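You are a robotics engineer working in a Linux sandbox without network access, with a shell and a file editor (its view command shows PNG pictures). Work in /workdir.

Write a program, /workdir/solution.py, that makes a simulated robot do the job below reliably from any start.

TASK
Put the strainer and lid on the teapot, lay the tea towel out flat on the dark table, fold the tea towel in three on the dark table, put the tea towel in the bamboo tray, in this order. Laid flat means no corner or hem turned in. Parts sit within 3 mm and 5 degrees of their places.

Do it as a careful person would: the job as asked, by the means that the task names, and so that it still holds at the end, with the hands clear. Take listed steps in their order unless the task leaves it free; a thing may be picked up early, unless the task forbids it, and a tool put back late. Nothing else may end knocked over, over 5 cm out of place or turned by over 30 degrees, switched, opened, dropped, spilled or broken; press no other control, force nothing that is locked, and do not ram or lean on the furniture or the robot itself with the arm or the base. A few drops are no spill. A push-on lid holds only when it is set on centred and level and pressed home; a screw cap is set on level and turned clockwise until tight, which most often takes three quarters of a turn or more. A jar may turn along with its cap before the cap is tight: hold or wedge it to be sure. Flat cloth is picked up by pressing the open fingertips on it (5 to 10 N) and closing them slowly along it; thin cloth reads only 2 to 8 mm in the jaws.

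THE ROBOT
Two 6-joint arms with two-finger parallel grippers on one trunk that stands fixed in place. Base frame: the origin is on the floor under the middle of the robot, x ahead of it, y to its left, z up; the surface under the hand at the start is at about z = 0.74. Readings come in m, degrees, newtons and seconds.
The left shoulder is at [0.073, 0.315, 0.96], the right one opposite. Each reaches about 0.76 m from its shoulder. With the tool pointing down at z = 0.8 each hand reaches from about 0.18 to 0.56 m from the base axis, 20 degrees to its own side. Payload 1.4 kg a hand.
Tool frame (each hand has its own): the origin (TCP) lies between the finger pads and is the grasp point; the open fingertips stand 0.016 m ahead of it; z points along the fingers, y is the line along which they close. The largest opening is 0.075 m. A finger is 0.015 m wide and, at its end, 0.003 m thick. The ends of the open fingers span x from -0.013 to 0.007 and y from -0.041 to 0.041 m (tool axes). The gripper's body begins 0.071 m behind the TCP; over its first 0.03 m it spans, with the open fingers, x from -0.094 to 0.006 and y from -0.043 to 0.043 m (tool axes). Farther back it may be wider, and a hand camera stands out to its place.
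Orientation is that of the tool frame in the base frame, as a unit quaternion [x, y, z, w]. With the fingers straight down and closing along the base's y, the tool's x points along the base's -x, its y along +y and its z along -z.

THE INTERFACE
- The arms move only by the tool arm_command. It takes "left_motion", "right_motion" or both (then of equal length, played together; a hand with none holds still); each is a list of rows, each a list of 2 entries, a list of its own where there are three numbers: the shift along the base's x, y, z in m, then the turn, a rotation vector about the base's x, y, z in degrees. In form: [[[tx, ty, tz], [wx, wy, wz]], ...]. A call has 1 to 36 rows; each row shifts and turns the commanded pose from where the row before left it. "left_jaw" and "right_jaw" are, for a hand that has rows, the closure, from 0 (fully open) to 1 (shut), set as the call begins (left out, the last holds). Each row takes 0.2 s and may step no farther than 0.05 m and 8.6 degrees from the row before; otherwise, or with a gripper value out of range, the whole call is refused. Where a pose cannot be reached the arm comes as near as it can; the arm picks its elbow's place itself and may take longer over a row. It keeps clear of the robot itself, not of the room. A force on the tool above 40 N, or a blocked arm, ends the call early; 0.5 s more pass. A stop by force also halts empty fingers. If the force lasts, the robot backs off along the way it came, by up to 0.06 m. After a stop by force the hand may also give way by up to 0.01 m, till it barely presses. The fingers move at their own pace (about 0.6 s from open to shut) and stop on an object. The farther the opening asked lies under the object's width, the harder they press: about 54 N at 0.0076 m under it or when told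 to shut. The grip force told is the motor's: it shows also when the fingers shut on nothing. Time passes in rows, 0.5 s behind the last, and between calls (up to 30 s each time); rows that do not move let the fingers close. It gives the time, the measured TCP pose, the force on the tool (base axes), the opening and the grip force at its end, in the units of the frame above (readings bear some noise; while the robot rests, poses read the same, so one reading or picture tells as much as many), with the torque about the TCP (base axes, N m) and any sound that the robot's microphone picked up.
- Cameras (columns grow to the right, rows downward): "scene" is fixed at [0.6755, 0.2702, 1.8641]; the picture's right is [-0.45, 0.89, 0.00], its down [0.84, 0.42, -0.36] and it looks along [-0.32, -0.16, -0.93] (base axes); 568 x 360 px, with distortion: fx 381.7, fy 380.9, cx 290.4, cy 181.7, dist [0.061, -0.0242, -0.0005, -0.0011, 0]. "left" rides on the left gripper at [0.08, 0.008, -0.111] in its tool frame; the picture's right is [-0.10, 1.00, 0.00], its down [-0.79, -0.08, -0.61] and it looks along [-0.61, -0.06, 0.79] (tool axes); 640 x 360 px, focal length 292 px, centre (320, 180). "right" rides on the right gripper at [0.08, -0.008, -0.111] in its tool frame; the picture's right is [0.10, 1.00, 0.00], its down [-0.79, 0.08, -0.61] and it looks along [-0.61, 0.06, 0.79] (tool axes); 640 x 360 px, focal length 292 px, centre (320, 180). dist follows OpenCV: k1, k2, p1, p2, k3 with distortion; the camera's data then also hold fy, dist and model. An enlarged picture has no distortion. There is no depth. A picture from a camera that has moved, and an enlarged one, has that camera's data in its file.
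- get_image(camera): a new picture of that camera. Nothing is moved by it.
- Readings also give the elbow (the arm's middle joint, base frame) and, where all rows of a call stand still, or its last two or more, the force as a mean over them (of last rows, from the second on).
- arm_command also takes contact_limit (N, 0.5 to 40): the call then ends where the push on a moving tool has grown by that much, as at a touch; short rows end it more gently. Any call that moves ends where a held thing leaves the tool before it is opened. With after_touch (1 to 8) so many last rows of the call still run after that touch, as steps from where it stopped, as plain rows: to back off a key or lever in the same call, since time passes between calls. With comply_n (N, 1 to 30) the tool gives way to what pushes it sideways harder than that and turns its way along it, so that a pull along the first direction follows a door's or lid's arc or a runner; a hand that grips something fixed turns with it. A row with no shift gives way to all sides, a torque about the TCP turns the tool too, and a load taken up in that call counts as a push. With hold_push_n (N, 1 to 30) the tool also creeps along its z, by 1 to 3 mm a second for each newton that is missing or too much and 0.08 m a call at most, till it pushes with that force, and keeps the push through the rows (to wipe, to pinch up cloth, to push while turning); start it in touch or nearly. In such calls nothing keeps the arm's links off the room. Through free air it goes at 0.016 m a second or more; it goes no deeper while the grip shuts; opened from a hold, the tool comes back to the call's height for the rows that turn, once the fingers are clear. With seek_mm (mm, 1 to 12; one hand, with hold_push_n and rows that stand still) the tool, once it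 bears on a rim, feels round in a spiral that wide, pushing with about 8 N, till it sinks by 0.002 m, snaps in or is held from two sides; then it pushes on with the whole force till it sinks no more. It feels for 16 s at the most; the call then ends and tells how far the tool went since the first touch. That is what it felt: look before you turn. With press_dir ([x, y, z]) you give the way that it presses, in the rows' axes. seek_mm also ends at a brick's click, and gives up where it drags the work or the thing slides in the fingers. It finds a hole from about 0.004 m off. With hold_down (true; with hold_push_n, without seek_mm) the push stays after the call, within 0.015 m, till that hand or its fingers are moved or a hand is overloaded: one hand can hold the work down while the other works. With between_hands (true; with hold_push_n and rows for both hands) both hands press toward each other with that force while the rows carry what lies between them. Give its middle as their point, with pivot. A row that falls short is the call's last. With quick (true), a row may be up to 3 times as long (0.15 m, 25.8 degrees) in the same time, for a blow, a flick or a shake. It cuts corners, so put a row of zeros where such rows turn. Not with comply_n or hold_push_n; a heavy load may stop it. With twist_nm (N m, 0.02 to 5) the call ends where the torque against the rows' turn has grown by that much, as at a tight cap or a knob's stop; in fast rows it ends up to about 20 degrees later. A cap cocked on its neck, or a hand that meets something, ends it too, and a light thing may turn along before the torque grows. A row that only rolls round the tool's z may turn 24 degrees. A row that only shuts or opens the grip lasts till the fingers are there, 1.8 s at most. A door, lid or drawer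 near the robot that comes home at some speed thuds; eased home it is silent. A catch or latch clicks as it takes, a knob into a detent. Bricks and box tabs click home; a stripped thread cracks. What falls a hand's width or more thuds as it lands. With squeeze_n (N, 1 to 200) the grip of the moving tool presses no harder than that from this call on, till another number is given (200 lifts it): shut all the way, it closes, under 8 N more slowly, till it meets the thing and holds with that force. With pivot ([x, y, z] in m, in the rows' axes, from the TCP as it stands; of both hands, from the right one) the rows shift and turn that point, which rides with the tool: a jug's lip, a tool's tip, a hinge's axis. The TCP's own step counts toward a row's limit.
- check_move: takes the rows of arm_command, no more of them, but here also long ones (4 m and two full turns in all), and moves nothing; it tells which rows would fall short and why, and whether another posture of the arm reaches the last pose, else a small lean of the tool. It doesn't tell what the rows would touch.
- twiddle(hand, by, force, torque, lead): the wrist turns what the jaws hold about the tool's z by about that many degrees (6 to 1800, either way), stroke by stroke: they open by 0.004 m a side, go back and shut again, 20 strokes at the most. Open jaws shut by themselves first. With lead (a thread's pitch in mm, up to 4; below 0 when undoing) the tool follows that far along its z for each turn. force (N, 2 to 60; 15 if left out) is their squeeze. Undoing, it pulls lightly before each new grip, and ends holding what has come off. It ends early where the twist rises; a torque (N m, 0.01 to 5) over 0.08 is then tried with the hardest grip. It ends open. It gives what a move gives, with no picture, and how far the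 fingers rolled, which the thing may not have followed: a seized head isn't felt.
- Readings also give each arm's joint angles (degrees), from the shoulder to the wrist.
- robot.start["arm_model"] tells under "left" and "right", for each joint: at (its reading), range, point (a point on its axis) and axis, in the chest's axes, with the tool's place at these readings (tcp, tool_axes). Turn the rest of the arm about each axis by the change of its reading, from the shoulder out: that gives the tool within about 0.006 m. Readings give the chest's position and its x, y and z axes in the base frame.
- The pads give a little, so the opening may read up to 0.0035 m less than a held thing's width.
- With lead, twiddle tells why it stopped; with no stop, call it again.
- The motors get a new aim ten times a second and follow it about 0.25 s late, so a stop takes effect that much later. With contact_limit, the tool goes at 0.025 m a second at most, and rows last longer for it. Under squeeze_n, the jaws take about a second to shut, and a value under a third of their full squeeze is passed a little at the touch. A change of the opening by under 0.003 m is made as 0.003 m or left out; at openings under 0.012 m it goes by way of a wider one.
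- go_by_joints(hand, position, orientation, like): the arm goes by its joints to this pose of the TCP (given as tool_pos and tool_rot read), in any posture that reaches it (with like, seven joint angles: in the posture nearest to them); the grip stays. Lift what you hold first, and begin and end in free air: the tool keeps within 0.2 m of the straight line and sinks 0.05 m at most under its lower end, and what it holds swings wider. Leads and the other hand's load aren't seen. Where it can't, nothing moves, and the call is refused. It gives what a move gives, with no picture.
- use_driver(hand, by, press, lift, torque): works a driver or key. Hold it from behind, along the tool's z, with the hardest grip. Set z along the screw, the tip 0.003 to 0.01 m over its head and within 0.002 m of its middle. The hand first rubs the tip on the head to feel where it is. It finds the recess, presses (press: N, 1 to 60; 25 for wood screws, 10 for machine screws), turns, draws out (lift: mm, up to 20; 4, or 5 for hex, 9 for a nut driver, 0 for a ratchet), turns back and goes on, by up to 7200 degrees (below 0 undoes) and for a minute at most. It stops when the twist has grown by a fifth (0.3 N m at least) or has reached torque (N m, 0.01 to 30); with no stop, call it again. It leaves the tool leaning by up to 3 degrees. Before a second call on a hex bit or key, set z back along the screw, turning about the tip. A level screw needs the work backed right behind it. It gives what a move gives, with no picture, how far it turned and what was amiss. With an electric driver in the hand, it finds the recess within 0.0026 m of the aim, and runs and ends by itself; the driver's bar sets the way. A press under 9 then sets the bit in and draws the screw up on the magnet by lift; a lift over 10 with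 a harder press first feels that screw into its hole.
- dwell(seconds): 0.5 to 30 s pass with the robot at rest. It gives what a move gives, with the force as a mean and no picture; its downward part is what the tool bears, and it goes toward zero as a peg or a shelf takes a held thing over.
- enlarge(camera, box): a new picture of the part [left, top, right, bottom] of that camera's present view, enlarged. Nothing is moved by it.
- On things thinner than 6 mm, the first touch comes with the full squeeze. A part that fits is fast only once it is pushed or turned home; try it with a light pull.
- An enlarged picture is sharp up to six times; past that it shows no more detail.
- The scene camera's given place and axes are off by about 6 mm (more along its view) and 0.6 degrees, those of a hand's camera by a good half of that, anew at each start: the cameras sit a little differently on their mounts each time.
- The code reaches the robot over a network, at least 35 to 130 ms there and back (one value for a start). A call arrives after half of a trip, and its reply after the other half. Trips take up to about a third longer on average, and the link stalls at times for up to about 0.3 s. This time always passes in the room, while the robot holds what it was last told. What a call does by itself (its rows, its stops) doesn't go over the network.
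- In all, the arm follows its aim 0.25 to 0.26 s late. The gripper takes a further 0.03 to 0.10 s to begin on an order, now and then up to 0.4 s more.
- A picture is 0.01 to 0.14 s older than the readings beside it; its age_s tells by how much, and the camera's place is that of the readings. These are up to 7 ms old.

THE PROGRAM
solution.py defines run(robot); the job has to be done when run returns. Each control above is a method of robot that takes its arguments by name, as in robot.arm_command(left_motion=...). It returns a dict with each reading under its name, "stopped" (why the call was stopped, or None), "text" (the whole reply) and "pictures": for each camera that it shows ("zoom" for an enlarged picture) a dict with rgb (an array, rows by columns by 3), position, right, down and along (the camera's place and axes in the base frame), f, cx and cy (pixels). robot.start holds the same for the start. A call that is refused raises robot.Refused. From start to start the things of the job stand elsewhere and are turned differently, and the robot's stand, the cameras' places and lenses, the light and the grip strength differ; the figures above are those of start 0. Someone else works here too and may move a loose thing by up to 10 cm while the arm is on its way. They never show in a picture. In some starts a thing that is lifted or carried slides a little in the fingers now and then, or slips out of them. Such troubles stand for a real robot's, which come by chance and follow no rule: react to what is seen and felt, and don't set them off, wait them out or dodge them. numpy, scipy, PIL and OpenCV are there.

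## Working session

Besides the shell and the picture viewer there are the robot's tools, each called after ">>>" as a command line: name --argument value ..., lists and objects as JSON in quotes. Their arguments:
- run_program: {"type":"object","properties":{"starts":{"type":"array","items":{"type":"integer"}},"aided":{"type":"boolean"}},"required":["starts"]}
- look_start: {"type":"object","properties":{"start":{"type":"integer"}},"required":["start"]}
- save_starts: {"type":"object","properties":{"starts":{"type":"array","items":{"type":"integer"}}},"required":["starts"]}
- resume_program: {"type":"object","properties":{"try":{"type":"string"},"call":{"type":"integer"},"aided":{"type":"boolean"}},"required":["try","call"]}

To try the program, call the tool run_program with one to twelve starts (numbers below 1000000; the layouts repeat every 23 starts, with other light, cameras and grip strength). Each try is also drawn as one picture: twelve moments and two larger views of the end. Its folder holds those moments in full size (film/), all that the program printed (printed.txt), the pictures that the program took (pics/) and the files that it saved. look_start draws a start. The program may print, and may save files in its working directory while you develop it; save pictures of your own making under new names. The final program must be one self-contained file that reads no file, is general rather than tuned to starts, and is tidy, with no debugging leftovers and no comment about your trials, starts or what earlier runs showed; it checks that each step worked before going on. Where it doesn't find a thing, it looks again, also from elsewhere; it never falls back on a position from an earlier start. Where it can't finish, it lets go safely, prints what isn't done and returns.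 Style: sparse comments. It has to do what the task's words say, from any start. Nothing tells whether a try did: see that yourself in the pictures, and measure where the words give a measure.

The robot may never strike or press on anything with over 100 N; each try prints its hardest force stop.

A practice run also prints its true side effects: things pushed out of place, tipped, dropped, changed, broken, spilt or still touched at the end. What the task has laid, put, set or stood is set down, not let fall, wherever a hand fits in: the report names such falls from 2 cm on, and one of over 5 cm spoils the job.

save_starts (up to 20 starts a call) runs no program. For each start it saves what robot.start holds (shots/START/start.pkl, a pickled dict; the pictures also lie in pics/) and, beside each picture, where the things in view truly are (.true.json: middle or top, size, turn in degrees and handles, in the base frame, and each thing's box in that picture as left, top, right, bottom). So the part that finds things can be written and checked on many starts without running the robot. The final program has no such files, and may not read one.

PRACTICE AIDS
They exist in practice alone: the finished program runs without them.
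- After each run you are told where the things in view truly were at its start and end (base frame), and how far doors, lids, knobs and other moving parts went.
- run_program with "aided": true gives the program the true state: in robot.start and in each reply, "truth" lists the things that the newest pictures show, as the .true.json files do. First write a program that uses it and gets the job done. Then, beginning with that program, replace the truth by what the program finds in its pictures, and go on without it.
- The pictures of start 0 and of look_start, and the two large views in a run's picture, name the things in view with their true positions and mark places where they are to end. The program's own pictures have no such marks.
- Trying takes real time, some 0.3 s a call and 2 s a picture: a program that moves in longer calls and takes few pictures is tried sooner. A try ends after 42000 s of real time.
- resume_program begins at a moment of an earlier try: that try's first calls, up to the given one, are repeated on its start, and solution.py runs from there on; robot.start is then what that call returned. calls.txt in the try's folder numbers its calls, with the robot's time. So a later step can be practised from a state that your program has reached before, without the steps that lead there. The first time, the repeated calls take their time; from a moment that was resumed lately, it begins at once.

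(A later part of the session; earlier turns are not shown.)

```bash
cd /workdir; cat src/d_room.py src/e_shape.py; cat exp/_dev.py exp/e31.py exp/_res.py exp/_stow.py exp/e30.py
```

```text
class Room:
    """What stands on the table, as the scene camera shows it."""

    RIM = TABLE + 0.022
    POT_TOP = TABLE + 0.076

    def __init__(self):
        self.near = self.far = self.ends = None
        self.tray = self.pot = None
        self.pot_axis = np.array([1.0, 0.0])
        self.loose, self.parts, self.suspects, self.pot_top = {"strainer", "lid"}, {}, {}, self.POT_TOP
        self.cloth = np.zeros((0, 2))

    def survey(self, view):
        """Finds the table, the tray and the tea things; returns their names."""
        grid = Grid([0.0, -1.0], [1.1, 1.0], 0.002)
        colours = Colours(view.rgb)

        def flat(image, z):
            return view.sample(image.astype(np.float32), grid.points(z))

        def parts(mask, z, least):
            return blobs(flat(mask, z) > 0.5, least / grid.cell ** 2)

        core = (flat(colours.wood, TABLE) > 0.99) & (abs(grid.points()[..., :2] - [0.53, 0]) < [0.2, 0.45]).all(-1)
        warm, leafy = (np.median(flat(image, TABLE)[core]) for image in (colours.warm, colours.leafy))
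        wooden = morph(morph(colours.wood & (colours.leafy < leafy + 0.035) | colours.bamboo, cv2.MORPH_OPEN, 2), cv2.MORPH_CLOSE, 3)
        for top in parts(wooden, TABLE, 0.15)[:self.near is None]:
            near, far, ys = (grid.low[k] + grid.cell * np.nonzero(top.sum(1 - k) > share * top.sum(1 - k).max())[0]
                             for k, share in ((0, 0.55), (0, 0.25), (1, 0.4)))
            self.near, self.far, self.ends = near[0], np.clip(far[-1], near[0] + 0.575, near[0] + 0.6), ys[[0, -1]]
        if self.near is None:
            return []
        seen = {}
        for tray in parts(morph(colours.bamboo, cv2.MORPH_CLOSE, 2), self.RIM - 0.006, 0.07)[:1]:
            middle, size, angle = cv2.minAreaRect(grid.place(np.argwhere(tray)).astype(np.float32))
            axis = heading(angle if size[0] > size[1] else angle + 90)
            seen["tray"], self.tray = middle, (np.array(middle), axis * np.sign(axis[0]), np.array([max(size), min(size)]) / 2)
        green = morph(colours.leafy > leafy + 0.11, cv2.MORPH_CLOSE, 1) & (colours.warm < warm - 0.12) & (colours.light > 3.2)
        self.suspects = {"strainer": [], "lid": []}
        for name, z, radii in (("pot", 0.045, (0.042, 0.065)), ("lid", 0.015, (0.016, 0.036))):
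            widest = radii[0]
            for blob in parts(green, TABLE + z, 0.001):
                blob = ndimage.binary_fill_holes(morph(blob, cv2.MORPH_CLOSE, 4))
                depth = cv2.distanceTransform(blob.astype(np.uint8), cv2.DIST_L2, 5) * grid.cell
                if name == "lid" and self.pot is not None:
                    depth = depth * (norm(grid.points()[..., :2] - self.pot) > 0.07)
                middle = grid.place(np.argwhere(depth >= 0.85 * depth.max()).mean(0))
                if widest < depth.max() < radii[1] and self.on_table(middle) > -0.01:
                    seen[name], widest = middle, depth.max()
                    if name == "pot":
                        spread = grid.place(np.argwhere(blob)) - middle
                        self.pot, self.pot_axis = middle, np.linalg.eigh(spread.T @ spread)[1][:, 1]
                    else:
                        self.suspects[name].insert(0, middle)
        grey = flat((colours.warm < warm - 0.15) & ~morph(green, cv2.MORPH_OPEN, 1), TABLE + 0.06)
        cloth = flat(morph(colours.blue, cv2.MORPH_OPEN, 1), TABLE + 0.06)
        self.cloth = grid.place(np.argwhere(flat(morph(colours.blue, cv2.MORPH_OPEN, 1), TABLE + 0.01) > 0.5))
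        light = flat(np.log(view.rgb.mean(2) + 1), TABLE + 0.06)
        r = norm(np.indices((61, 61)).T - 30) * grid.cell

        def mean(image, low, high):
            ring = np.float32((r > low) & (r < high))
            return cv2.filter2D(image, -1, ring / ring.sum())

        flange = np.clip(mean(light, 0.023, 0.028) - mean(light, 0.014, 0.02), 0, 0.3) / 0.3
        score = mean(grey, 0.01, 0.028) * (0.85 + 0.3 * flange) - 0.3 * mean(grey, 0.033, 0.044) - mean(grey, 0.044, 0.06)
        score = (score - 3 * mean(cloth, 0, 0.028)) * (self.on_table(grid.points()) > -0.01)
        while score.max() > 0.25 and len(self.suspects["strainer"]) < 4:
            place = grid.place(np.unravel_index(score.argmax(), score.shape))
            score[norm(grid.points()[..., :2] - place) < 0.05] = 0
            self.suspects["strainer"].append(place)
            seen.setdefault("strainer", place)
        self.parts = {name: at(seen[name], TABLE + top) for name, top in (("strainer", 0.06), ("lid", 0.035))
                      if name in seen and name in self.loose}
        return list(seen)

    def lift(self, name):
        self.loose.discard(name)
        self.parts.pop(name, None)

    def on_table(self, p):
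        """Level distance inward from the table's nearest edge."""
        return np.min([p[..., 0] - self.near, self.far - p[..., 0], p[..., 1] - self.ends[0], self.ends[1] - p[..., 1]], 0)

    def off_tray(self, p):
        """Level distance from the tray's rim, below zero inside it."""
        middle, axis, half = self.tray
        d = abs((p[..., :2] - middle) @ np.array([axis, left_of(axis)]).T) - half
        return norm(np.maximum(d, 0)) + np.minimum(d.max(-1), 0)

    def solids(self):
        """Upright cylinders (middle, radius, top) round the tea things."""
        pot = [(self.pot, 0.053, self.POT_TOP + 0.005), (self.pot, 0.032, self.pot_top)]
        pot += [(self.pot + s * self.pot_axis * 0.072, 0.025, self.POT_TOP) for s in (1, -1)]
        return pot + [(p[:2], 0.033, p[2]) for p in self.parts.values()]

    def off_things(self, p):
        return np.min([norm(p[..., :2] - middle) - radius for middle, radius, _ in self.solids()], 0)

    def free(self, p):
        """Level distance from anything on the table, and from its edge."""
        return min(self.on_table(p), self.off_things(p), self.off_tray(p), norm(self.cloth - p[:2]).min(initial=1) - 0.015)

    def clearance(self, p):
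        """Distance of points from the table, the wall behind it, the robot's stand and the things."""
        x, y, z = np.moveaxis(p, -1, 0)
        columns = [(norm(p[..., :2] - middle) - radius, top) for middle, radius, top in self.solids()]
        columns += [(abs(self.off_tray(p) + 0.003) - 0.003, self.RIM), (np.maximum(x - 0.13, abs(y) - 0.4), 0.92)]
        gaps = [np.hypot(np.maximum(d, 0), np.maximum(z - top, 0)) + np.minimum(np.maximum(d, z - top), 0)
                for d, top in columns]
        return np.min(gaps + [z - TABLE, self.far - x], 0)


class Planner:
    """Chooses how a hand is turned along a path of its fingertips."""

    BODY = np.array([[x, y, -0.082, 0.012] for x in (-0.085, -0.044, -0.003) for y in (-0.04, 0.04)]
                    + [[-0.02, y, -0.035, 0.012] for y in (-0.025, 0.025)]
                    + [[0.085, 0, -0.115, 0.025], [0.035, 0, -0.13, 0.015]]
                    + [[-0.044, 0, z, 0.04] for z in (-0.125, -0.175)])
    TRANSIT = 0.93

    def __init__(self, rig, room):
        self.rig, self.room = rig, room
        self.angles = np.array([(yaw, lean) for yaw in range(-180, 180, 5) for lean in (-36, -24, -12, 0, 10, 20, 30, 38)])
        self.level = np.array([tool(yaw, lean) for yaw, lean in self.angles])
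        tilts = [turn(tilt * at(heading(side - 90), 0)) for tilt in range(10, 130, 10)
                 for side in (0, 12, -12, 25, -25, 50, -50, 90, -90, 135, -135, 180) if tilt < 100 or abs(side) < 30]
        spins = [turn([0, 0, s * spin]) for spin in (0, 15, 30, 45, 65, 90, 120, 150) for s in (1, -1)][1:]
        self.changes = np.array([tilt @ spin for tilt in [np.eye(3)] + tilts for spin in spins])

    def strain(self, hand, tip, rots, other=None):
        """Joint angles, and a cost that is over one where limits, things or the other hand are in the way."""
        arm = self.rig.arms[hand]
        pos = tip - TIP * rots[..., 2]
        error = self.rig.drift[hand].predict(tip, tool(bearing(tip[:2] - arm.base), 20))[0]
        q, margin = arm.margin(pos - error[3:] / 1000, turn(-error[:3]) @ rots)
        body = pos[..., None, :] + self.BODY[:, :3] @ np.swapaxes(rots, -1, -2)
        gap = (self.room.clearance(body) - self.BODY[:, 3]).min(-1)
        cost = over(-margin, -9, 7) + over(-gap, -0.018, 0.012) + over(-gap, -0.009, 0.002)
        if other is not None:
            side = (body - (tip + other) / 2) @ unit((tip - other) * [1, 1, 0]) - self.BODY[:, 3]
            apart = self.off_arm(OTHER[hand], other, body) - self.BODY[:, 3]
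            cost = cost + over(-side.min(-1), -0.02, 0.012) + over(-side[..., -1], -0.08, 0.012) + over(-apart.min(-1), -0.11, 0.015)
        return q, cost

    def off_arm(self, hand, tip, p):
        """Level distance of points from an arm that reaches to a tip."""
        base = self.rig.arms[hand].base
        line, p = tip[..., :2] - base, p[..., :2] - base
        return norm(p - np.clip(dot(p, line) / dot(line, line), 0, 1)[..., None] * line)

    def grips(self, spots):
        """Turns for pinches at (place, closing direction, closure), clear of things and of each other; and their cost."""
        rots, total = {}, 0
        for hand, (spot, closing, _) in spots.items():
            other = at(spots[OTHER[hand]][0], TABLE) if len(spots) == 2 else None
            askew = abs(wrap(2 * (self.angles[:, 0] + 90 - bearing(closing)))) / 2
            (q, low), (_, high) = (self.strain(hand, at(spot, z), self.level, other) for z in (TABLE, TABLE + 0.06))
            fingers = at(spot, 0) + self.level @ [0, 1, 0] * np.linspace(-0.022, 0.022, 5)[:, None, None]
            rim = over(-abs(self.room.off_tray(fingers) + 0.003).min(0), -0.021, 0.003)
            things = over(-self.room.off_things(fingers).min(0), -0.02, 0.004)
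            roll = (q[:, 5] / 200) ** 2 + over(abs(q[:, 5]), 90, 12)
            cost = (askew / 30) ** 2 + (self.angles[:, 1] / 45) ** 2 + roll + 2 * (low + high) + rim + things
            rots[hand], total = self.level[cost.argmin()], total + cost.min()
        return rots, total

    def choices(self, hand, tip, wish, other, exact=False):
        """Turns of a hand at a tip, with their joint angles and a cost that grows away from the wished turn."""
        outward = turn([0, 0, bearing(tip[:2] - self.rig.arms[hand].base)])
        rots = wish[None] if exact else outward @ self.changes @ outward.T @ wish
        q, cost = self.strain(hand, tip, rots, other)
        return rots, q, 4 * cost + 0.5 * (3 - np.einsum("nij,ij->n", rots, wish))

    def route(self, hand, tips, wishes, others, exact):
        """Poses through the tips that work the wrist little and keep near the wished turns."""
        best, joints, back = np.zeros(1), self.rig.arms[hand].solve(*self.rig.reading(hand))[0][None], []
        for k, (tip, wish, other) in enumerate(zip(tips, wishes, others)):
            rots, q, cost = self.choices(hand, tip, wish, other, exact and k == len(tips) - 1)
            keep = np.argsort(cost)[:500]
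            total = best[:, None] + (((joints[:, None] - q[keep]) / 45) ** 2).sum(-1) + cost[keep]
            best, joints = total.min(0), q[keep]
            back.append((rots[keep], total.argmin(0)))
        path, k = [], best.argmin()
        for tip, (rots, previous) in zip(tips[::-1], back[::-1]):
            path.append((tip - TIP * rots[k][:, 2], rots[k]))
            k = previous[k]
        return path[::-1]

    def paths(self, tips, ends, exact=False):
        """Poses that take the fingertips through their points while the hands turn toward the given ends."""
        tips = {h: np.r_[[self.rig.tip(h)], points] for h, points in tips.items()}
        legs = np.max([norm(np.diff(points, axis=0)) for points in tips.values()], 0)
        knots = np.concatenate([k + np.arange(1, n + 1) / n for k, n in enumerate(np.ceil(legs / 0.09 + 1e-6))])
        share = np.interp(knots, range(len(legs) + 1), np.r_[0, np.cumsum(legs + 1e-6)])
        tips = {h: np.stack([np.interp(knots, range(len(points)), c) for c in points.T], 1) for h, points in tips.items()}
        paths = {}
        for h, points in tips.items():
            start = self.rig.rot(h)
            change = turn_of(ends[h] @ start.T)
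            wishes = [turn(change * s) @ start for s in share / share[-1]]
            paths[h] = self.route(h, points, wishes, tips.get(OTHER[h], [None] * len(points)), exact)
        return paths

    def follow(self, tips, ends, exact=False, **options):
        return self.rig.move(self.paths(tips, ends, exact), **options)

    def travel(self, goals, **options):
        """Brings hands over the things on the table to poses given as (fingertips, turn); False if one doesn't get there."""
        tips = {}
        for h, (tip, _) in goals.items():
            here = self.rig.tip(h)
            far = norm(tip[:2] - here[:2]) > 0.03
            tips[h] = [at(p, max(p[2], self.TRANSIT)) if far else p for p in (here, tip)] + [tip]
        self.follow(tips, {h: rot for h, (_, rot) in goals.items()}, exact=True, **options)
        self.rig.settle(goals)
        return all(norm(self.rig.tip(h) - tip) < 0.035 for h, (tip, _) in goals.items())

    def park(self, hands=HANDS, way=0):
        """Takes hands out of the scene camera's way, to one of several places."""
        goals = {h: self.rig.polar(h, *Rig.ASIDE[way % 3], 0.97) for h in hands}
        goals = {h: goal for h, goal in goals.items() if norm(goal[0] - self.rig.tip(h)) > 0.04}
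        if goals:
            self.travel(goals)


Corner = collections.namedtuple("Corner", "tip inward trust flat layer", defaults=[0])


class Shape:
    """The towel as seen from above: its outline, and the corners that stick out."""

    WIDTH, PERIOD, STRIPE = 0.291, 0.0424, 0.0175

    def __init__(self, view, grid):
        self.grid = grid
        points = grid.points(TABLE + 0.003)
        colours = Colours(view.rgb, 0.6)
        blue = view.sample(morph(colours.blue, cv2.MORPH_OPEN, 1).astype(np.float32), points) > 0.5
        near = cv2.distanceTransform((~blue).astype(np.uint8), cv2.DIST_L2, 5) * grid.cell < 0.017
        pale = view.sample(white_or_blue(colours).astype(np.float32), points) > 0.5
        parts = blobs(morph(morph(near & pale, cv2.MORPH_OPEN, 1), cv2.MORPH_CLOSE, 2))
        self.mask = ndimage.binary_fill_holes(parts[0]) if parts else np.zeros(grid.shape, bool)
        self.area = self.mask.sum() * grid.cell ** 2
        if not parts:
            return
        warm = view.sample(colours.warm, points)
        white, dark = np.percentile(warm[self.mask], [88, 6])
        self.dye = np.clip((white - warm) / (white - dark), 0, 1).astype(np.float32)
        contour = cv2.findContours(self.mask.astype(np.uint8), cv2.RETR_EXTERNAL, cv2.CHAIN_APPROX_NONE)[0][0]
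        self.outline = grid.place(contour[:, 0, ::-1])
        self.hull = self.outline[cv2.convexHull(self.outline.astype(np.float32), returnPoints=False)[:, 0]]
        self.cells = grid.place(np.argwhere(self.mask))
        self.middle = self.cells.mean(0)
< truncated lines 258-425 >
... k!='pictures'}),open('log.pkl','wb'))
def rep(rig,tag,hands=HANDS):
    s=rig.state
    print(f"[{tag}] t={s['t']} {(s['stopped'] or '')[:70]}", *[f"| {h[0]}: {rig.tip(h).round(3)} F={rig.force(h).round(0)} w={rig.width(h)*1000:.1f}" for h in hands])
def tow(t):
    if t: print('    truth',np.round(t['own_corners'],3).tolist(),'open',t['lies_open'],'top',t['top_z'])
_call=Rig.call
def _counted(self,name,**a):
    self.calls=getattr(self,'calls',0)+1
    if not _RIG: _RIG.append(self)
    t0=self.state['t']; r=_call(self,name,**a); self.last=r
    if name=='arm_command':
        with open('moves.txt','a') as f:
            hs=[h for h in HANDS if h+'_motion' in a]
            _b.print(self.calls,f"t={r['t']:.0f} n={len(a[hs[0]+'_motion'])}",*[f"| {h[0]} tip={self.tip(h).round(3)} lag={((self.aim[h][0]+np.sum([x[0] for x in a[h+'_motion']],0)-self.reading(h)[0])*1000).round(0)} z={self.rot(h)[:,2].round(1)} F={self.force(h).round(0)} w={self.width(h)*1000:.1f}/{r[h+'_gripper_force']:.0f}" for h in hs],'STOP '+r['stopped'] if r['stopped'] else '',*['!!'+l for l in r['text'].split('\n') if 'out of reach' in l or 'leant' in l or 'thud' in l],file=f)
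    return r
Rig.call=_counted
def _snap(T,tag):
    rig=T.rig; p=np.mean([rig.tip(h) for h in T.grips],0)
    pts=np.array([[p[0]+a,p[1]+b,z] for a in(-.15,.15) for b in(-.22,.22) for z in(TABLE,p[2])])
    keep(rig,'~'+tag,rig.close_up('scene',pts)); rep(rig,tag,list(T.grips))
    if tag in('low','pinched'): hand_pics(T,tag)
Towel.snap=_snap
_look=Towel.look
def _klook(T):
    cu=T.rig.close_up; rig=T.rig
    def f(*a):
        v=cu(*a)
        if a[0]!='scene': return v
        keep(rig,'held' if T.grips else 'look',v,truth=truth(rig,'tea towel',rig.last),room={k:v for k,v in T.room.__dict__.items() if k!='cloth'}); return v
    rig.close_up=f
    try: s=_look(T)
    finally: del rig.close_up
    if s:
        fl=s.flat(); print(f"LOOK {sum(e['tag']=='look' for e in _LOG)-1}{'h' if T.grips else ''} t={rig.state['t']:.0f} real={_time.time()-_T0:.0f} call={rig.calls} area={s.area:.3f} box={np.round(s.box()[2:],3)} flat={fl}",'ready' if s.area>.11 and T.lies_ready(s) else ''); tow([e for e in _LOG if 'room' in e][-1]['truth'])
    return s
Towel.look=_klook
def _trace(cls,name,after=None,show=lambda r:r):
    f=getattr(cls,name)
    def g(self,*a,**k):
        n=len(_LOG)
        try: r=f(self,*a,**k)
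        except Mishap:
            print('  ',name,'MISHAP t',self.rig.state['t']); raise
        print('  ',name,'->',show(r),'t',self.rig.state['t'])
        if cls is Towel and name not in('choose','stretch','pinch','spread'):
            for e in [e for e in _LOG[:n] if e['tag']=='look'][-1:]: e['did']=e.get('did','')+name+' '
        if after: after(self,r)
        return r
    setattr(cls,name,g)
def _note(T,pick): _last()['pick']={h:tuple(c) for h,c in pick.items()}
_trace(Towel,'choose',_note,lambda r:{h[0]:(c.tip.round(2),round(float(c.trust),2),c.flat) for h,c in r.items()})
_trace(Towel,'stretch',show=lambda r:round(r,3))
for _n in ('lay_flat','lay','trail_out','fold','stow','put_down'): _trace(Towel,_n)
_jaws=Rig.jaws
def _kjaws(rig,c,**k):
    z0={h:(rig.tip(h)[2],rig.force(h)[2],np.degrees(np.arccos(-rig.rot(h)[2,2])),rig.width(h)) for h in c}
    r=_jaws(rig,c,**k)
    for h in c:
        if c[h]==1: print('    SHUT',h[0],'z=%.3f F=%.0f lean=%.0f open=%.0f'%(*z0[h][:3],z0[h][3]*1000),'w=%.1f'%(rig.width(h)*1000),getattr(rig,'kind',{}).get(h,''))
    return r
Rig.jaws=_kjaws
_rng=np.random.default_rng(int(_time.time()*1e3)%100000)
def _last(): return ([e for e in _LOG if e['tag']=='look'] or [{}])[-1]
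def _variant(T,name,options):
    k=int(_rng.integers(len(options))); _last().setdefault('variant',{})[name]=k; print('    VARIANT',name,k); return options[k]
Towel.variant=_variant
_press=Towel.press
def _kpress(T,spots,*a):
    T.rig.kind={}
    for h,s in spots.items():
        c=T.corners[h]; kind=(round(float(norm(s[0]-c.tip))*1000),round(float(np.degrees(np.arccos(min(1,abs(s[1]@c.inward)))))),s[2],bool(c.flat))
        T.rig.kind[h]=kind; _last().setdefault('kinds',{}).setdefault(h,[]).append(kind)
    return _press(T,spots,*a)
Towel.press=_kpress
def hand_pics(T,tag):
    for h in T.grips: keep(T.rig,'hand'+tag,T.rig.look(h,[160,90,480,270]),hand=h)
_find=Round.find
def _kfind(self,view,middle,*a,least=0.38,**k):
    r=_find(self,view,middle,*a,least=-1,**k); n=[x for x in ('POT','BELLY','FLANGE','STRAINER','LID','FALLEN_STRAINER','FALLEN_LID') if globals()[x] is self][0]
    print('      find',n,((r.middle-middle)*1000).round(1),np.degrees(r.axis[:2]).round(1),round(r.share,2),'' if r.share>least else 'NONE')
    if _RIG and r.share<least+.05 and sum(e['tag']==n for e in _LOG)<12: keep(_RIG[0],n,view,middle=middle,args=(a,k))
    return r if r.share>least else None
Round.find=_kfind
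def tr(rig,tag):
    if 'truth' in rig.robot.start:
        r=rig.call('get_image',camera='scene')
        print('   TEA',tag,'t',rig.state['t'],*[(t['name'][-4:],t['centre'],t['tilt']) for t in r.get('truth',[]) if t['name'] in('teapot','tea strainer','teapot lid')])
for _n in ('take','align','insert','move_aside','locate','set_upright','put_down','still_closed','check'): _trace(Teapot,_n)
_trace(Teapot,'swing',show=lambda r:(r[1][:,2].round(2),r[2].round(2),r[3][:,2].round(2)))
_trace(Teapot,'set_down',lambda K,r:tr(K.rig,'down'))
_poses=Round.poses
def _kposes(self,view,guesses,*a):
    r=_poses(self,view,guesses,*a); print('      poses',[(round(f.share,2),f.middle.round(3),f.axis.round(2)) for f in r[:2]])
    if _RIG and sum(e['tag']=='poses' for e in _LOG)<14: keep(_RIG[0],'poses',view,fits=[tuple(f) for f in r],lid=self is FALLEN_LID,truth=_RIG[0].last.get('truth'))
    return r
Round.poses=_kposes
_trace(Teapot,'put_on',lambda K,r:tr(K.rig,'put'))
_trace(Teapot,'survey',lambda K,r:(print('    ',K.room.parts,K.room.pot),tr(K.rig,'survey')))
_run=run
def guarded(f):
    def run(robot):
        import traceback
        try: f(robot)
        except BaseException: print(traceback.format_exc())
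        finally: dump(robot)
    return run
def limit(seconds):
    f=Towel.finish; Towel.finish=lambda T,s:f(T,seconds-T.rig.state['t'])
def go_on(seconds):
    """dev only: bounded teapot time, then the towel anyway"""
    loc=Teapot.locate; cl=Teapot.close
    def l(K,*a):
        if K.rig.state['t']>seconds and len(K.placed)<2: raise Failure('teapot time')
        return loc(K,*a)
    def c(K):
        try: cl(K)
        except Failure as e:
            print('TEAPOT FAILED',e); K.put_down(); K.rig.jaws({'left':0},squeeze_n=200); K.still_closed=lambda:True
    Teapot.locate=l; Teapot.close=c
limit(2400); go_on(260)
for _n in ('lay_end','lay_peaks','scoop','nudge'): _trace(Towel,_n)
_lp=Towel.lay_peaks
def _klp(T,span,top): print('    TOP',top); return _lp(T,span,top)
Towel.lay_peaks=_klp
_wid=widened
def widened(v,o,s):
    w=_wid(v,o,s); keep(_RIG[0],'peek',o); e=_last(); e['cut']=e['view']; e['view']=dict(w.__dict__); print('    PEEK'); return w
_stow=Towel.stow
def _kstow(T,shape):
    rig=T.rig; j,c=rig.jaws,rig.call
    def jaws(cl,**k):
        r=j(cl,**k)
        if cl.get('right')==1: T.grips={'right':None}; T.snap('pinched')
        return r
    def call(name,**a):
        r=c(name,**a)
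        if name=='dwell': T.snap('hung')
        return r
    rig.jaws,rig.call=jaws,call
    try: return _stow(T,shape)
    finally: del rig.jaws,rig.call
Towel.stow=_kstow
run=guarded(_run)

import os as _os, glob as _glob
def resumed(robot,run):
    L=_pk.load(open(f'/workdir/runs/{run}/log.pkl','rb')); start=dict(L['start']); start['pictures']=_pk.load(open(f'/workdir/shots/{run[9:]}/start.pkl','rb'))['pictures']
    class P:
        def __getattr__(s,n): return start if n=='start' else getattr(robot,n)
    rig=Rig(P()); rig.call('dwell',seconds=0.5); rig.settle()
    room=Room(); room.__dict__.update([e for e in L['log'] if 'room' in e][0]['room']); planner=Planner(rig,room)
    f=sorted(_glob.glob(f'/workdir/runs/*{run[3:]}/cal.pkl'))
    if f:
        c=_pk.load(open(f[0],'rb')); rig.mount=c['mount']; rig.ground.__dict__.update(c['ground'])
        for h in HANDS: rig.drift[h].__dict__.update(c[h])
    else:
        rig.rise(); rig.calibrate()
        c=dict(mount=rig.mount,ground=dict(grain=rig.ground.grain),**{h:{k:v for k,v in rig.drift[h].__dict__.items() if k!='arm'} for h in HANDS})
        _pk.dump(c,open('cal.pkl','wb'))
    return rig,room,planner,Towel(rig,room,planner)
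def job(jobs,first):
    """by the number of finished tries from number first on"""
    k=len({f.split('/')[-2][:3] for f in _glob.glob('/workdir/runs/*/log.pkl') if int(f.split('/')[-2][:3])>=first})
    print('JOB',k,jobs[k%len(jobs)],_time.strftime('%H:%M:%S')); return jobs[k%len(jobs)]
for _n in ('scoop','nudge'): _trace(Towel,_n)
def corners(T,tag):
    r=T.rig.call('get_image',camera='scene'); t=truth(T.rig,'tea towel',r)
    if t: print('  CORNERS',tag,'z',T.rig.rot('right')[:,2].round(2),((np.array(t['own_corners'])-T.rig.tip('right'))*1000).round().astype(int).tolist())
def ends(T):
    middle,axis,length,_=T.find().box(); axis=axis*np.sign(axis[1]); return middle-axis*length/2,axis
def grab(T,end,axis,inset,angle,closure):
    T.ways=lambda pick,h:[(end+inset*axis,heading(bearing(axis)+angle),closure)]
    ok=T.pinch({'right':Corner(end,axis,1,False)}); del T.ways
    return ok
def scoop2(T,end,axis,tilts=(45,45,45),force=1,side=0,depth=.035,back=.014,across=0,first=0.0,closure=.2):
    rig,hand=T.rig,'right'; level=tool(bearing(axis)-90); end=end+side*left_of(axis)
    def pose(along,z,tilt,s=0):
        rot=turn(at(-tilt*left_of(axis),0))@level
        pos=at(end+along*axis+s*left_of(axis),TABLE+z)+rot@[0,(0.003+.0375*(1-closure))*np.sign(rot[2,1]),-TIP]
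        return pos-rig.arms[hand].give(pos,rot,UP*force*(z<0)),rot
    t=tilts[0]; pos,rot=pose(-back,0.09,t)
    T.planner.travel({hand:(pos+TIP*rot[:,2],rot)},jaws={hand:closure}); rig.sight(hand)
    rig.move({hand:[pose(-back,0.026,t)]},step=0.04); rig.settle([hand])
    rig.move({hand:[pose(-back,0,t),pose(-back,-0.006,t)]},step=0.008)
    low=-0.006-np.clip(0.007-(rig.reading(hand)[0][2]-rig.aim[hand][0][2]),0,0.006)
    rig.move({hand:[pose(-back,low,t),pose(first,low,tilts[1]),pose(depth,low,tilts[2],across)]},step=0.005,swing=3,hold_push_n=force,press_dir=[0,0,-1])
    keep(rig,'handopen',rig.look(hand,[160,90,480,270]))
    rig.jaws({hand:1},rows=2); rig.settle([hand])
    T.grips,T.corners={hand:level},{hand:Corner(end,axis,1,False)}
def hold(T,spot,axis):
    spots={'left':(spot,left_of(axis),0.1)}; rots=T.planner.grips(spots)[0]; T.corners={'left':Corner(spot,axis,1,False)}
    T.planner.travel({'left':(at(spot,T.HOVER),rots['left'])},jaws={'left':.1}); T.rig.sight('left'); T.press(spots,rots)
def unhold(T):
    T.rig.settle(['left']); T.rig.shift({'left':.04*UP}); T.planner.park(['left'])
def carry_in(T,end,axis,pinched=False,pitch=45,lat=0,start=.32,back=.108):
    centre,trail,_=T.room.tray; top,spot=end+0.09*axis+[0.03,0],centre-back*trail
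    T.snap('pinched')
    T.sweep({'right':end},axis,[(0.06,0.06)],T.pitched(axis,40*(not pinched)),step=0.02); keep(T.rig,'handlift',T.rig.look('right')); corners(T,'lift')
    T.sweep({'right':end},axis,[(0.07,0.2)],T.pitched(axis,15),step=0.035)
    T.carry({'right':[at(top,TABLE+0.33)]},T.pitched(unit(top-T.rig.arms['right'].base),pitch),step=0.035)
    def pts(way): return {'right':[at(spot+a*trail+lat*s*left_of(trail),TABLE+z) for a,z,s in way]}
    T.carry(pts([(start,.315,1)]),T.pitched(trail,pitch))
    T.rig.call('dwell',seconds=0.8); T.snap('hung'); corners(T,'hung')
    T.carry(pts([(start,.275,1),(.24,.22,.3),(.12,.125,0),(.04,.045,0),(0,.011,0)]),T.pitched(trail,0),step=.03)
    T.release() if pinched else T.slide_out(trail,0.02,0.7)
def test(robot):
    J,f,v=job(JOBS,FIRST); rig,room,planner,T=resumed(robot,J); rig.jaws({'left':0},squeeze_n=200)
    globals()[f](T,**v); T.find()
run=guarded(test)
def pinch0(T,inset,closure,angle=0):
    end,axis=ends(T)
    if grab(T,end,axis,inset,angle,closure): carry_in(T,end,axis,True,back=.14-inset)
def ridge(T,closure=.5,inset=.012,**k):
    end,axis=ends(T)
    if grab(T,end,axis,inset,90,closure): T.release()
    plain(T,**k)
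def plain(T,held=0,lay={},**k):
    end,axis=ends(T)
    if held: hold(T,end+held*axis,axis)
    scoop2(T,end,axis,**k)
    if held: unhold(T)
    carry_in(T,end,axis,**lay)
def scoop3(T,end,axis,path,air=(),force=2,back=.014,closure=.2,tilt=8):
    rig,hand=T.rig,'right'; level=tool(bearing(axis)-90)
    def pose(along,z,tilt):
        rot=turn(at(-tilt*left_of(axis),0))@level
        pos=at(end+along*axis,TABLE+z)+rot@[0,(0.003+.0375*(1-closure))*np.sign(rot[2,1]),-TIP]
        return pos-rig.arms[hand].give(pos,rot,UP*force*(z<0)),rot
    t=tilt; pos,rot=pose(-back,0.09,t)
    T.planner.travel({hand:(pos+TIP*rot[:,2],rot)},jaws={hand:closure}); rig.sight(hand)
    rig.move({hand:[pose(-back,0.026,t)]},step=0.04); rig.settle([hand])
    rig.move({hand:[pose(-back,0,t),pose(-back,-0.006,t)]},step=0.008)
    low=-0.006-np.clip(0.007-(rig.reading(hand)[0][2]-rig.aim[hand][0][2]),0,0.006)
    rig.move({hand:[pose(-back,low,t)]+[pose(a,low,t) for a,t in path]},step=0.005,swing=4,hold_push_n=force,press_dir=[0,0,-1])
    if air: rig.move({hand:[pose(a,z,t) for a,z,t in air]},step=0.005,swing=4)
    keep(rig,'handopen',rig.look(hand,[160,90,480,270]))
    rig.jaws({hand:1},rows=2); rig.settle([hand])
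    T.grips,T.corners={hand:level},{hand:Corner(end,axis,1,False)}
WAYS=[[(.32,.275),(.24,.22),(.12,.125),(.04,.045),(0,.011)],[(.32,.275),(.24,.22),(.1,.14),(-.012,.08),(-.008,.04),(0,.011)],[(.32,.275),(.24,.22),(.1,.15),(-.025,.09),(-.02,.055),(.008,.011)]]
def carry2(T,end,axis,way=0,pitch=45,last=0,back=.108):
    centre,trail,_=T.room.tray; top,spots=end+0.09*axis+[0.03,0],{'right':centre-back*trail}
    T.snap('pinched')
    T.sweep({'right':end},axis,[(0.03,0.08),(0.07,0.2)],T.pitched(axis,15),step=0.035); keep(T.rig,'handlift',T.rig.look('right'))
    T.carry({'right':[at(top,TABLE+0.33)]},T.pitched(unit(top-T.rig.arms['right'].base),pitch),step=0.035)
    T.sweep(spots,trail,[(.32,.315)],T.pitched(trail,pitch))
    T.rig.call('dwell',seconds=0.8); T.snap('hung'); corners(T,'hung')
    T.sweep(spots,trail,WAYS[way],T.pitched(trail,last),step=.03); corners(T,'hlaid')
    T.slide_out(trail,0.02,0.7)
def third(T,path,lay={},**k):
    end,axis=ends(T); scoop3(T,end,axis,path,**k); carry2(T,end,axis,**lay)
_so=Towel.slide_out
def _kso(T,*a):
    if T.room.off_tray(T.rig.tip('right')[:2])<0: corners(T,'hlaid'); keep(T.rig,'handlift',T.rig.look('right'))
    return _so(T,*a)
Towel.slide_out=_kso
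def real(T,first=0):
    T.scoops=first
    for _ in range(4):
        s=T.find(); print('folded',T.folded(s),'stowed',T.stowed(s))
        if T.room.off_tray(s.middle)<0: break
        T.stow(s)
FIRST=66; S='044_start397'
JOBS=[(S,'real',dict()),(S,'real',dict(first=1)),(S,'real',dict(first=2)),(S,'real',dict())]
```

```bash
cd /workdir; sed -n 270,300p src/f_towel.py; sed -n 28,185p src/e_shape.py
```

```text
        """The same for cloth that leads one way from all hands, with the fingers leaning that way."""
        return {h: turn(at(-lean * left_of(way), 0)) @ rot for h, rot in self.turned(dict.fromkeys(self.grips, way)).items()}

    def sweep(self, spots, trail, way, ends, **options):
        """Carries the cloth through points given by distance along the trail and height."""
        self.carry({h: [at(p + trail * a, TABLE + z) for a, z in way] for h, p in spots.items()}, ends, **options)

    def lay(self, spots, trail, length, drag, ends, floor=0.0):
        """Lowers hanging cloth while drawing it along, and lets go."""
        floor = max(floor, 0.016 * any(self.room.off_tray(p) < 0.025 for p in spots.values()))
        self.sweep(spots, trail, [(length + drag, length + 0.03 + floor)], ends)
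        self.rig.call("dwell", seconds=0.8)
        way = np.array([(length + drag - 0.08, length - 0.03), (drag + 0.07, 0.07), (0.03, 0.04), (0, 0.008)])
        self.sweep(spots, trail, way + [0, floor], ends, step=0.04)
        self.release()

    def hang(self, middle, trail, apart, ends):
        """Lifts the towel clear of the table between the hands, and returns its span."""
        across = left_of(trail) * np.sign(trail[0])
        self.carry({h: [at(self.rig.tip(h), TABLE + 0.1)] + [at(middle + SIDE[h] * apart / 2 * across, TABLE + z) for z in (0.36, 0.44)]
                    for h in HANDS}, ends, ease=3)
        return self.stretch()

    def lay_flat(self, span, ends):
        """Lays the towel, hanging near the robot by a short hem, out as far as it goes."""
        spots, trail = self.flat_plot(span)
        self.sweep(spots, trail, [(self.RUN, 0.425)], ends, ease=3)
        way = np.array([(0.91, 0.385), (0.63, 0.29), (0.31, 0.185), (0.11, 0.095), (0, self.headroom(spots, trail)[1])]) * [self.RUN, 1]
        self.sweep(spots, trail, way, ends, step=0.04, ease=3)
        self.release()

        self.hull = self.outline[cv2.convexHull(self.outline.astype(np.float32), returnPoints=False)[:, 0]]
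        self.cells = grid.place(np.argwhere(self.mask))
        self.middle = self.cells.mean(0)

    def about(self, point, radius):
        return self.cells[norm(self.cells - point) < radius]

    def weave(self, t):
        return np.clip(0.5 + (self.STRIPE / 2 - abs(t % self.PERIOD - self.PERIOD / 2)) / 0.004, 0, 1) / 2

    def likeness(self, tip, inward):
        """How well a free corner of the woven pattern fits near a tip (0 to 1), with its place and bisector."""
        ab = Grid([-0.0051, -0.0051], [0.035, 0.035], 0.0026).points()[..., :2].reshape(-1, 2) + 0.0012
        inside = ab.min(1) > 0
        dye = self.weave(ab).sum(1)
        weight = np.exp(-norm(ab) / 0.02)
        cover = blur(self.mask, 0.7)

        def misfit(v):
            hems = heading(v[..., 2:4]) * v[..., 4:6, None]
            p = v[..., None, :2] / 1000 + ab @ hems
            seen = self.grid.read(cover, p)
            wrong = np.where(inside, seen * (2 * (self.grid.read(self.dye, p) - dye)) ** 2 + (1 - seen) ** 2, seen ** 2)
            warp = ((v[..., 3] - v[..., 2] - 90) / 130) ** 2 + 0.5 * ((v[..., 4:6] - 1) ** 2).sum(-1)
            return np.minimum(wrong, 1) @ weight / weight.sum() + warp

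        best = np.r_[tip * 1000, bearing(inward) - 45, bearing(inward) + 45, 1, 1]
        spread = np.array([3, 3, 18, 18, 0.08, 0.08])
        draw = np.random.default_rng(0)
        for _ in range(9):
            trials = best + draw.normal(size=(150, 6)) * spread
            elite = trials[np.argsort(misfit(trials))[:12]]
            best, spread = elite.mean(0), 0.5 * elite.std(0) + 0.45 * spread
        return 1 - float(misfit(best)), best[:2] / 1000, heading(best[2:4].mean())

    def share(self, radius):
        """For each point of the outline, the part of a disc about it that is cloth."""
        kernel = disc(int(radius / self.grid.cell)).astype(np.float32)
        return self.grid.read(cv2.filter2D(self.mask.astype(np.float32), -1, kernel / kernel.sum()), self.outline)

    def corners(self):
        """Points that stick out, each with the way into the cloth and the chance that it is a true corner."""
        wide, close = self.share(0.016), self.share(0.006)
        found = []
        for k in np.argsort(wide):
            tip = self.outline[k]
            around = norm(self.outline - tip) < 0.008
            if wide[k] > 0.43 or wide[k] > wide[around].min() or any(norm(tip - c.tip) < 0.016 for c in found):
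                continue
            inward = unit(self.about(tip, 0.03).mean(0) - tip)
            like, place, bisector = self.likeness(tip, inward)
            like -= 0.6 * max(0, close[around].min() - 0.36)
            white = 1 - np.clip(2 * self.grid.read(self.dye, self.about(tip, 0.008)).mean(), 0, 1)
            narrow = np.clip((0.3 - len(self.about(tip, 0.04)) * self.grid.cell ** 2 / (np.pi * 0.04 ** 2)) / 0.15, 0, 1)
            trust = max(np.clip((like - 0.78) / 0.18, 0, 1), 0.1 + (0.2 + 0.45 * white) * narrow)
            found.append(Corner(place, bisector, trust, True) if like > 0.9 else Corner(tip, inward, trust, False))
        return found and self.layered(found)

    def hemmed(self, a, b):
        """Whether one straight hem runs between two corners, of which at least one lies flat."""
        gaps = norm(np.linspace(a.tip, b.tip, 20)[:, None] - self.outline[::2]).min(1)
        along = unit(b.tip - a.tip)
        square = all(abs(abs(c.inward @ along) - 0.7) < 0.2 for c in (a, b) if c.flat)
        return (a.flat or b.flat) and square and gaps.max() < 0.015

    def behind(self, left, right):
        """How far each cell lies on the robot's side of the line between two hands' corners."""
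        return (self.cells - left.tip) @ left_of(unit(left.tip - right.tip))

    def threads(self, along, within=True):
        """The weave on top as a complex number: four times its angle from a line, and how orderly it is."""
        inside = within & morph(self.mask, cv2.MORPH_ERODE, 4)
        slope = np.tensordot([1, 1j], np.gradient(blur(self.dye, 1.5)), 1)[inside] / complex(*along)
        return (slope ** 4 / (abs(slope) ** 2 + 1e-9)).sum() / ((abs(slope) ** 2).sum() + 1e-9)

    def twist(self, a, b):
        """How far the weave on top, well inside a short hem, is turned from that hem; 180 is the most."""
        along = unit(b.tip - a.tip)
        probe = a.tip + 0.2 * along + 0.17 * left_of(along) * np.sign(left_of(along) @ (self.middle - a.tip))
        return abs(np.angle(self.threads(along, norm(self.grid.points()[..., :2] - probe) < 0.04), deg=True))

    def layered(self, corners):
        """The corners as they are judged together; on cloth folded from corner to corner, the other two get their layer."""
        ends = max(itertools.product(corners, repeat=2), key=lambda pair: norm(pair[0].tip - pair[1].tip))
        span, across = norm(ends[0].tip - ends[1].tip), left_of(unit(ends[0].tip - ends[1].tip))
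        across = across * np.sign(across @ (self.middle - ends[0].tip))
        overhang = ((self.cells - ends[0].tip) @ across < -0.04).sum() * self.grid.cell ** 2
        if span < 0.4 or not 0.048 < self.area < 0.095 or overhang > 0.004:
            return [c._replace(trust=max(c.trust, 0.8)) if any(norm(c.tip - d.tip) > 0.44 for d in corners) else c for c in corners]
        found, peaks = [], {}
        for c in corners:
            near, far = sorted(ends, key=lambda end: norm(c.tip - end.tip))
            gap, height = norm(c.tip - near.tip), (c.tip - near.tip) @ across
            if gap < 0.05:
                found.append(c._replace(trust=max(c.trust, 0.3 if gap else np.interp(span, [0.4, 0.46], [0.5, 0.95]))))
            elif c.flat or height > 0.13 and norm(c.tip - far.tip) > 0.34:
                peak = c._replace(trust=max(c.trust, np.interp(height, [0.13, 0.21], [0.2, 0.8])))
                peaks.setdefault(near is ends[0], []).append((peak, self.twist(near, peak)))
        peaks = [max(side, key=lambda peak: peak[0].trust) for side in peaks.values()]
        limit = np.mean([twist for _, twist in peaks]) if len(peaks) == 2 and min(c.trust for c, _ in peaks) > 0.5 else 42
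        return found + [c._replace(layer=1 if twist < limit else -1) for c, twist in peaks]

    def top_side(self, left, right):
        """Seen from a fold between two corners: 1 if the upper layer's short hem is, or will be, on the left, -1 on the right, else 0."""
        behind = self.behind(left, right)
        if min(behind.max(), -behind.min()) > 0.13:
            far = self.cells[behind.argmin()]
            return int(np.sign(norm(far - right.tip) - norm(far - left.tip)))
        side = left_of(self.middle - (left.tip + right.tip) / 2)
        return int(np.sign(sum(c.trust * c.layer * np.sign(side @ (c.tip - self.middle)) for c in self.corners)))

    def extreme(self, direction):
        return self.hull[np.argmax(self.hull @ direction)]

    def ends(self, axis):
        """The left and the right corner at the end to which the axis points."""
        return {h: self.extreme(axis + SIDE[h] * left_of(axis) * np.sign(axis[0])) for h in HANDS}

    def far_hem(self, axis):
        """The middle of the hem to which the axis points and the way along it; the left arm may hide its left end."""
        left, right = self.ends(axis).values()
        if abs(norm(left - right) - self.WIDTH) < 0.015:
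            return (left + right) / 2, unit(left - right)
        ring = self.outline[abs(norm(self.outline - right) - 0.7 * norm(left - right)) < 0.003]
        across = unit(max(ring, key=axis.dot) - right)
        return right + self.WIDTH / 2 * across, across

    def near_corners(self):
        axis = self.box()[1]
        return {h: Corner(tip, unit(axis - SIDE[h] * left_of(axis)), 1, True) for h, tip in self.ends(-axis).items()}

    def frame(self):
        """The corners of the tightest rectangle, each with the way inward."""
        middle, axis, length, width = self.box()
        sides = [(a * axis, b * left_of(axis)) for a in (1, -1) for b in (1, -1)]
        return [(middle + (a * length + b * width) / 2, -unit(a + b)) for a, b in sides]

    def box_corners(self):
        return [Corner(self.outline[norm(self.outline - p).argmin()], inward, 0.6, False) for p, inward in self.frame()]

    def flat(self):
        """Whether the cloth has its full size and its pale border all round, with no dark square at a turned-in edge."""
        _, _, length, width = self.box()
        full = max(0.114, 0.965 * cv2.contourArea(self.hull.astype(np.float32)))
        if self.area < full or not (0.4 < length < 0.445 and 0.28 < width < 0.325):
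            return False
        dark = (self.dye > 0.8) & self.mask & ~morph(self.mask, cv2.MORPH_ERODE, 5)
        if cv2.boxFilter(dark.astype(np.float32), -1, (25, 25), normalize=False).max() > 5:
            return False
        return all(norm(self.outline - p).min() < 0.022 or any(c.flat and norm(c.tip - p) < 0.035 for c in self.corners)
                   for p, _ in self.frame())

    def box(self):
        """The tightest rectangle round the cloth: middle, long axis, length and width."""
        middle, size, angle = cv2.minAreaRect(self.hull.astype(np.float32))
        axis = heading(angle if size[0] > size[1] else angle + 90)
        return np.array(middle), axis * np.sign(axis[0]), max(size), min(size)
```

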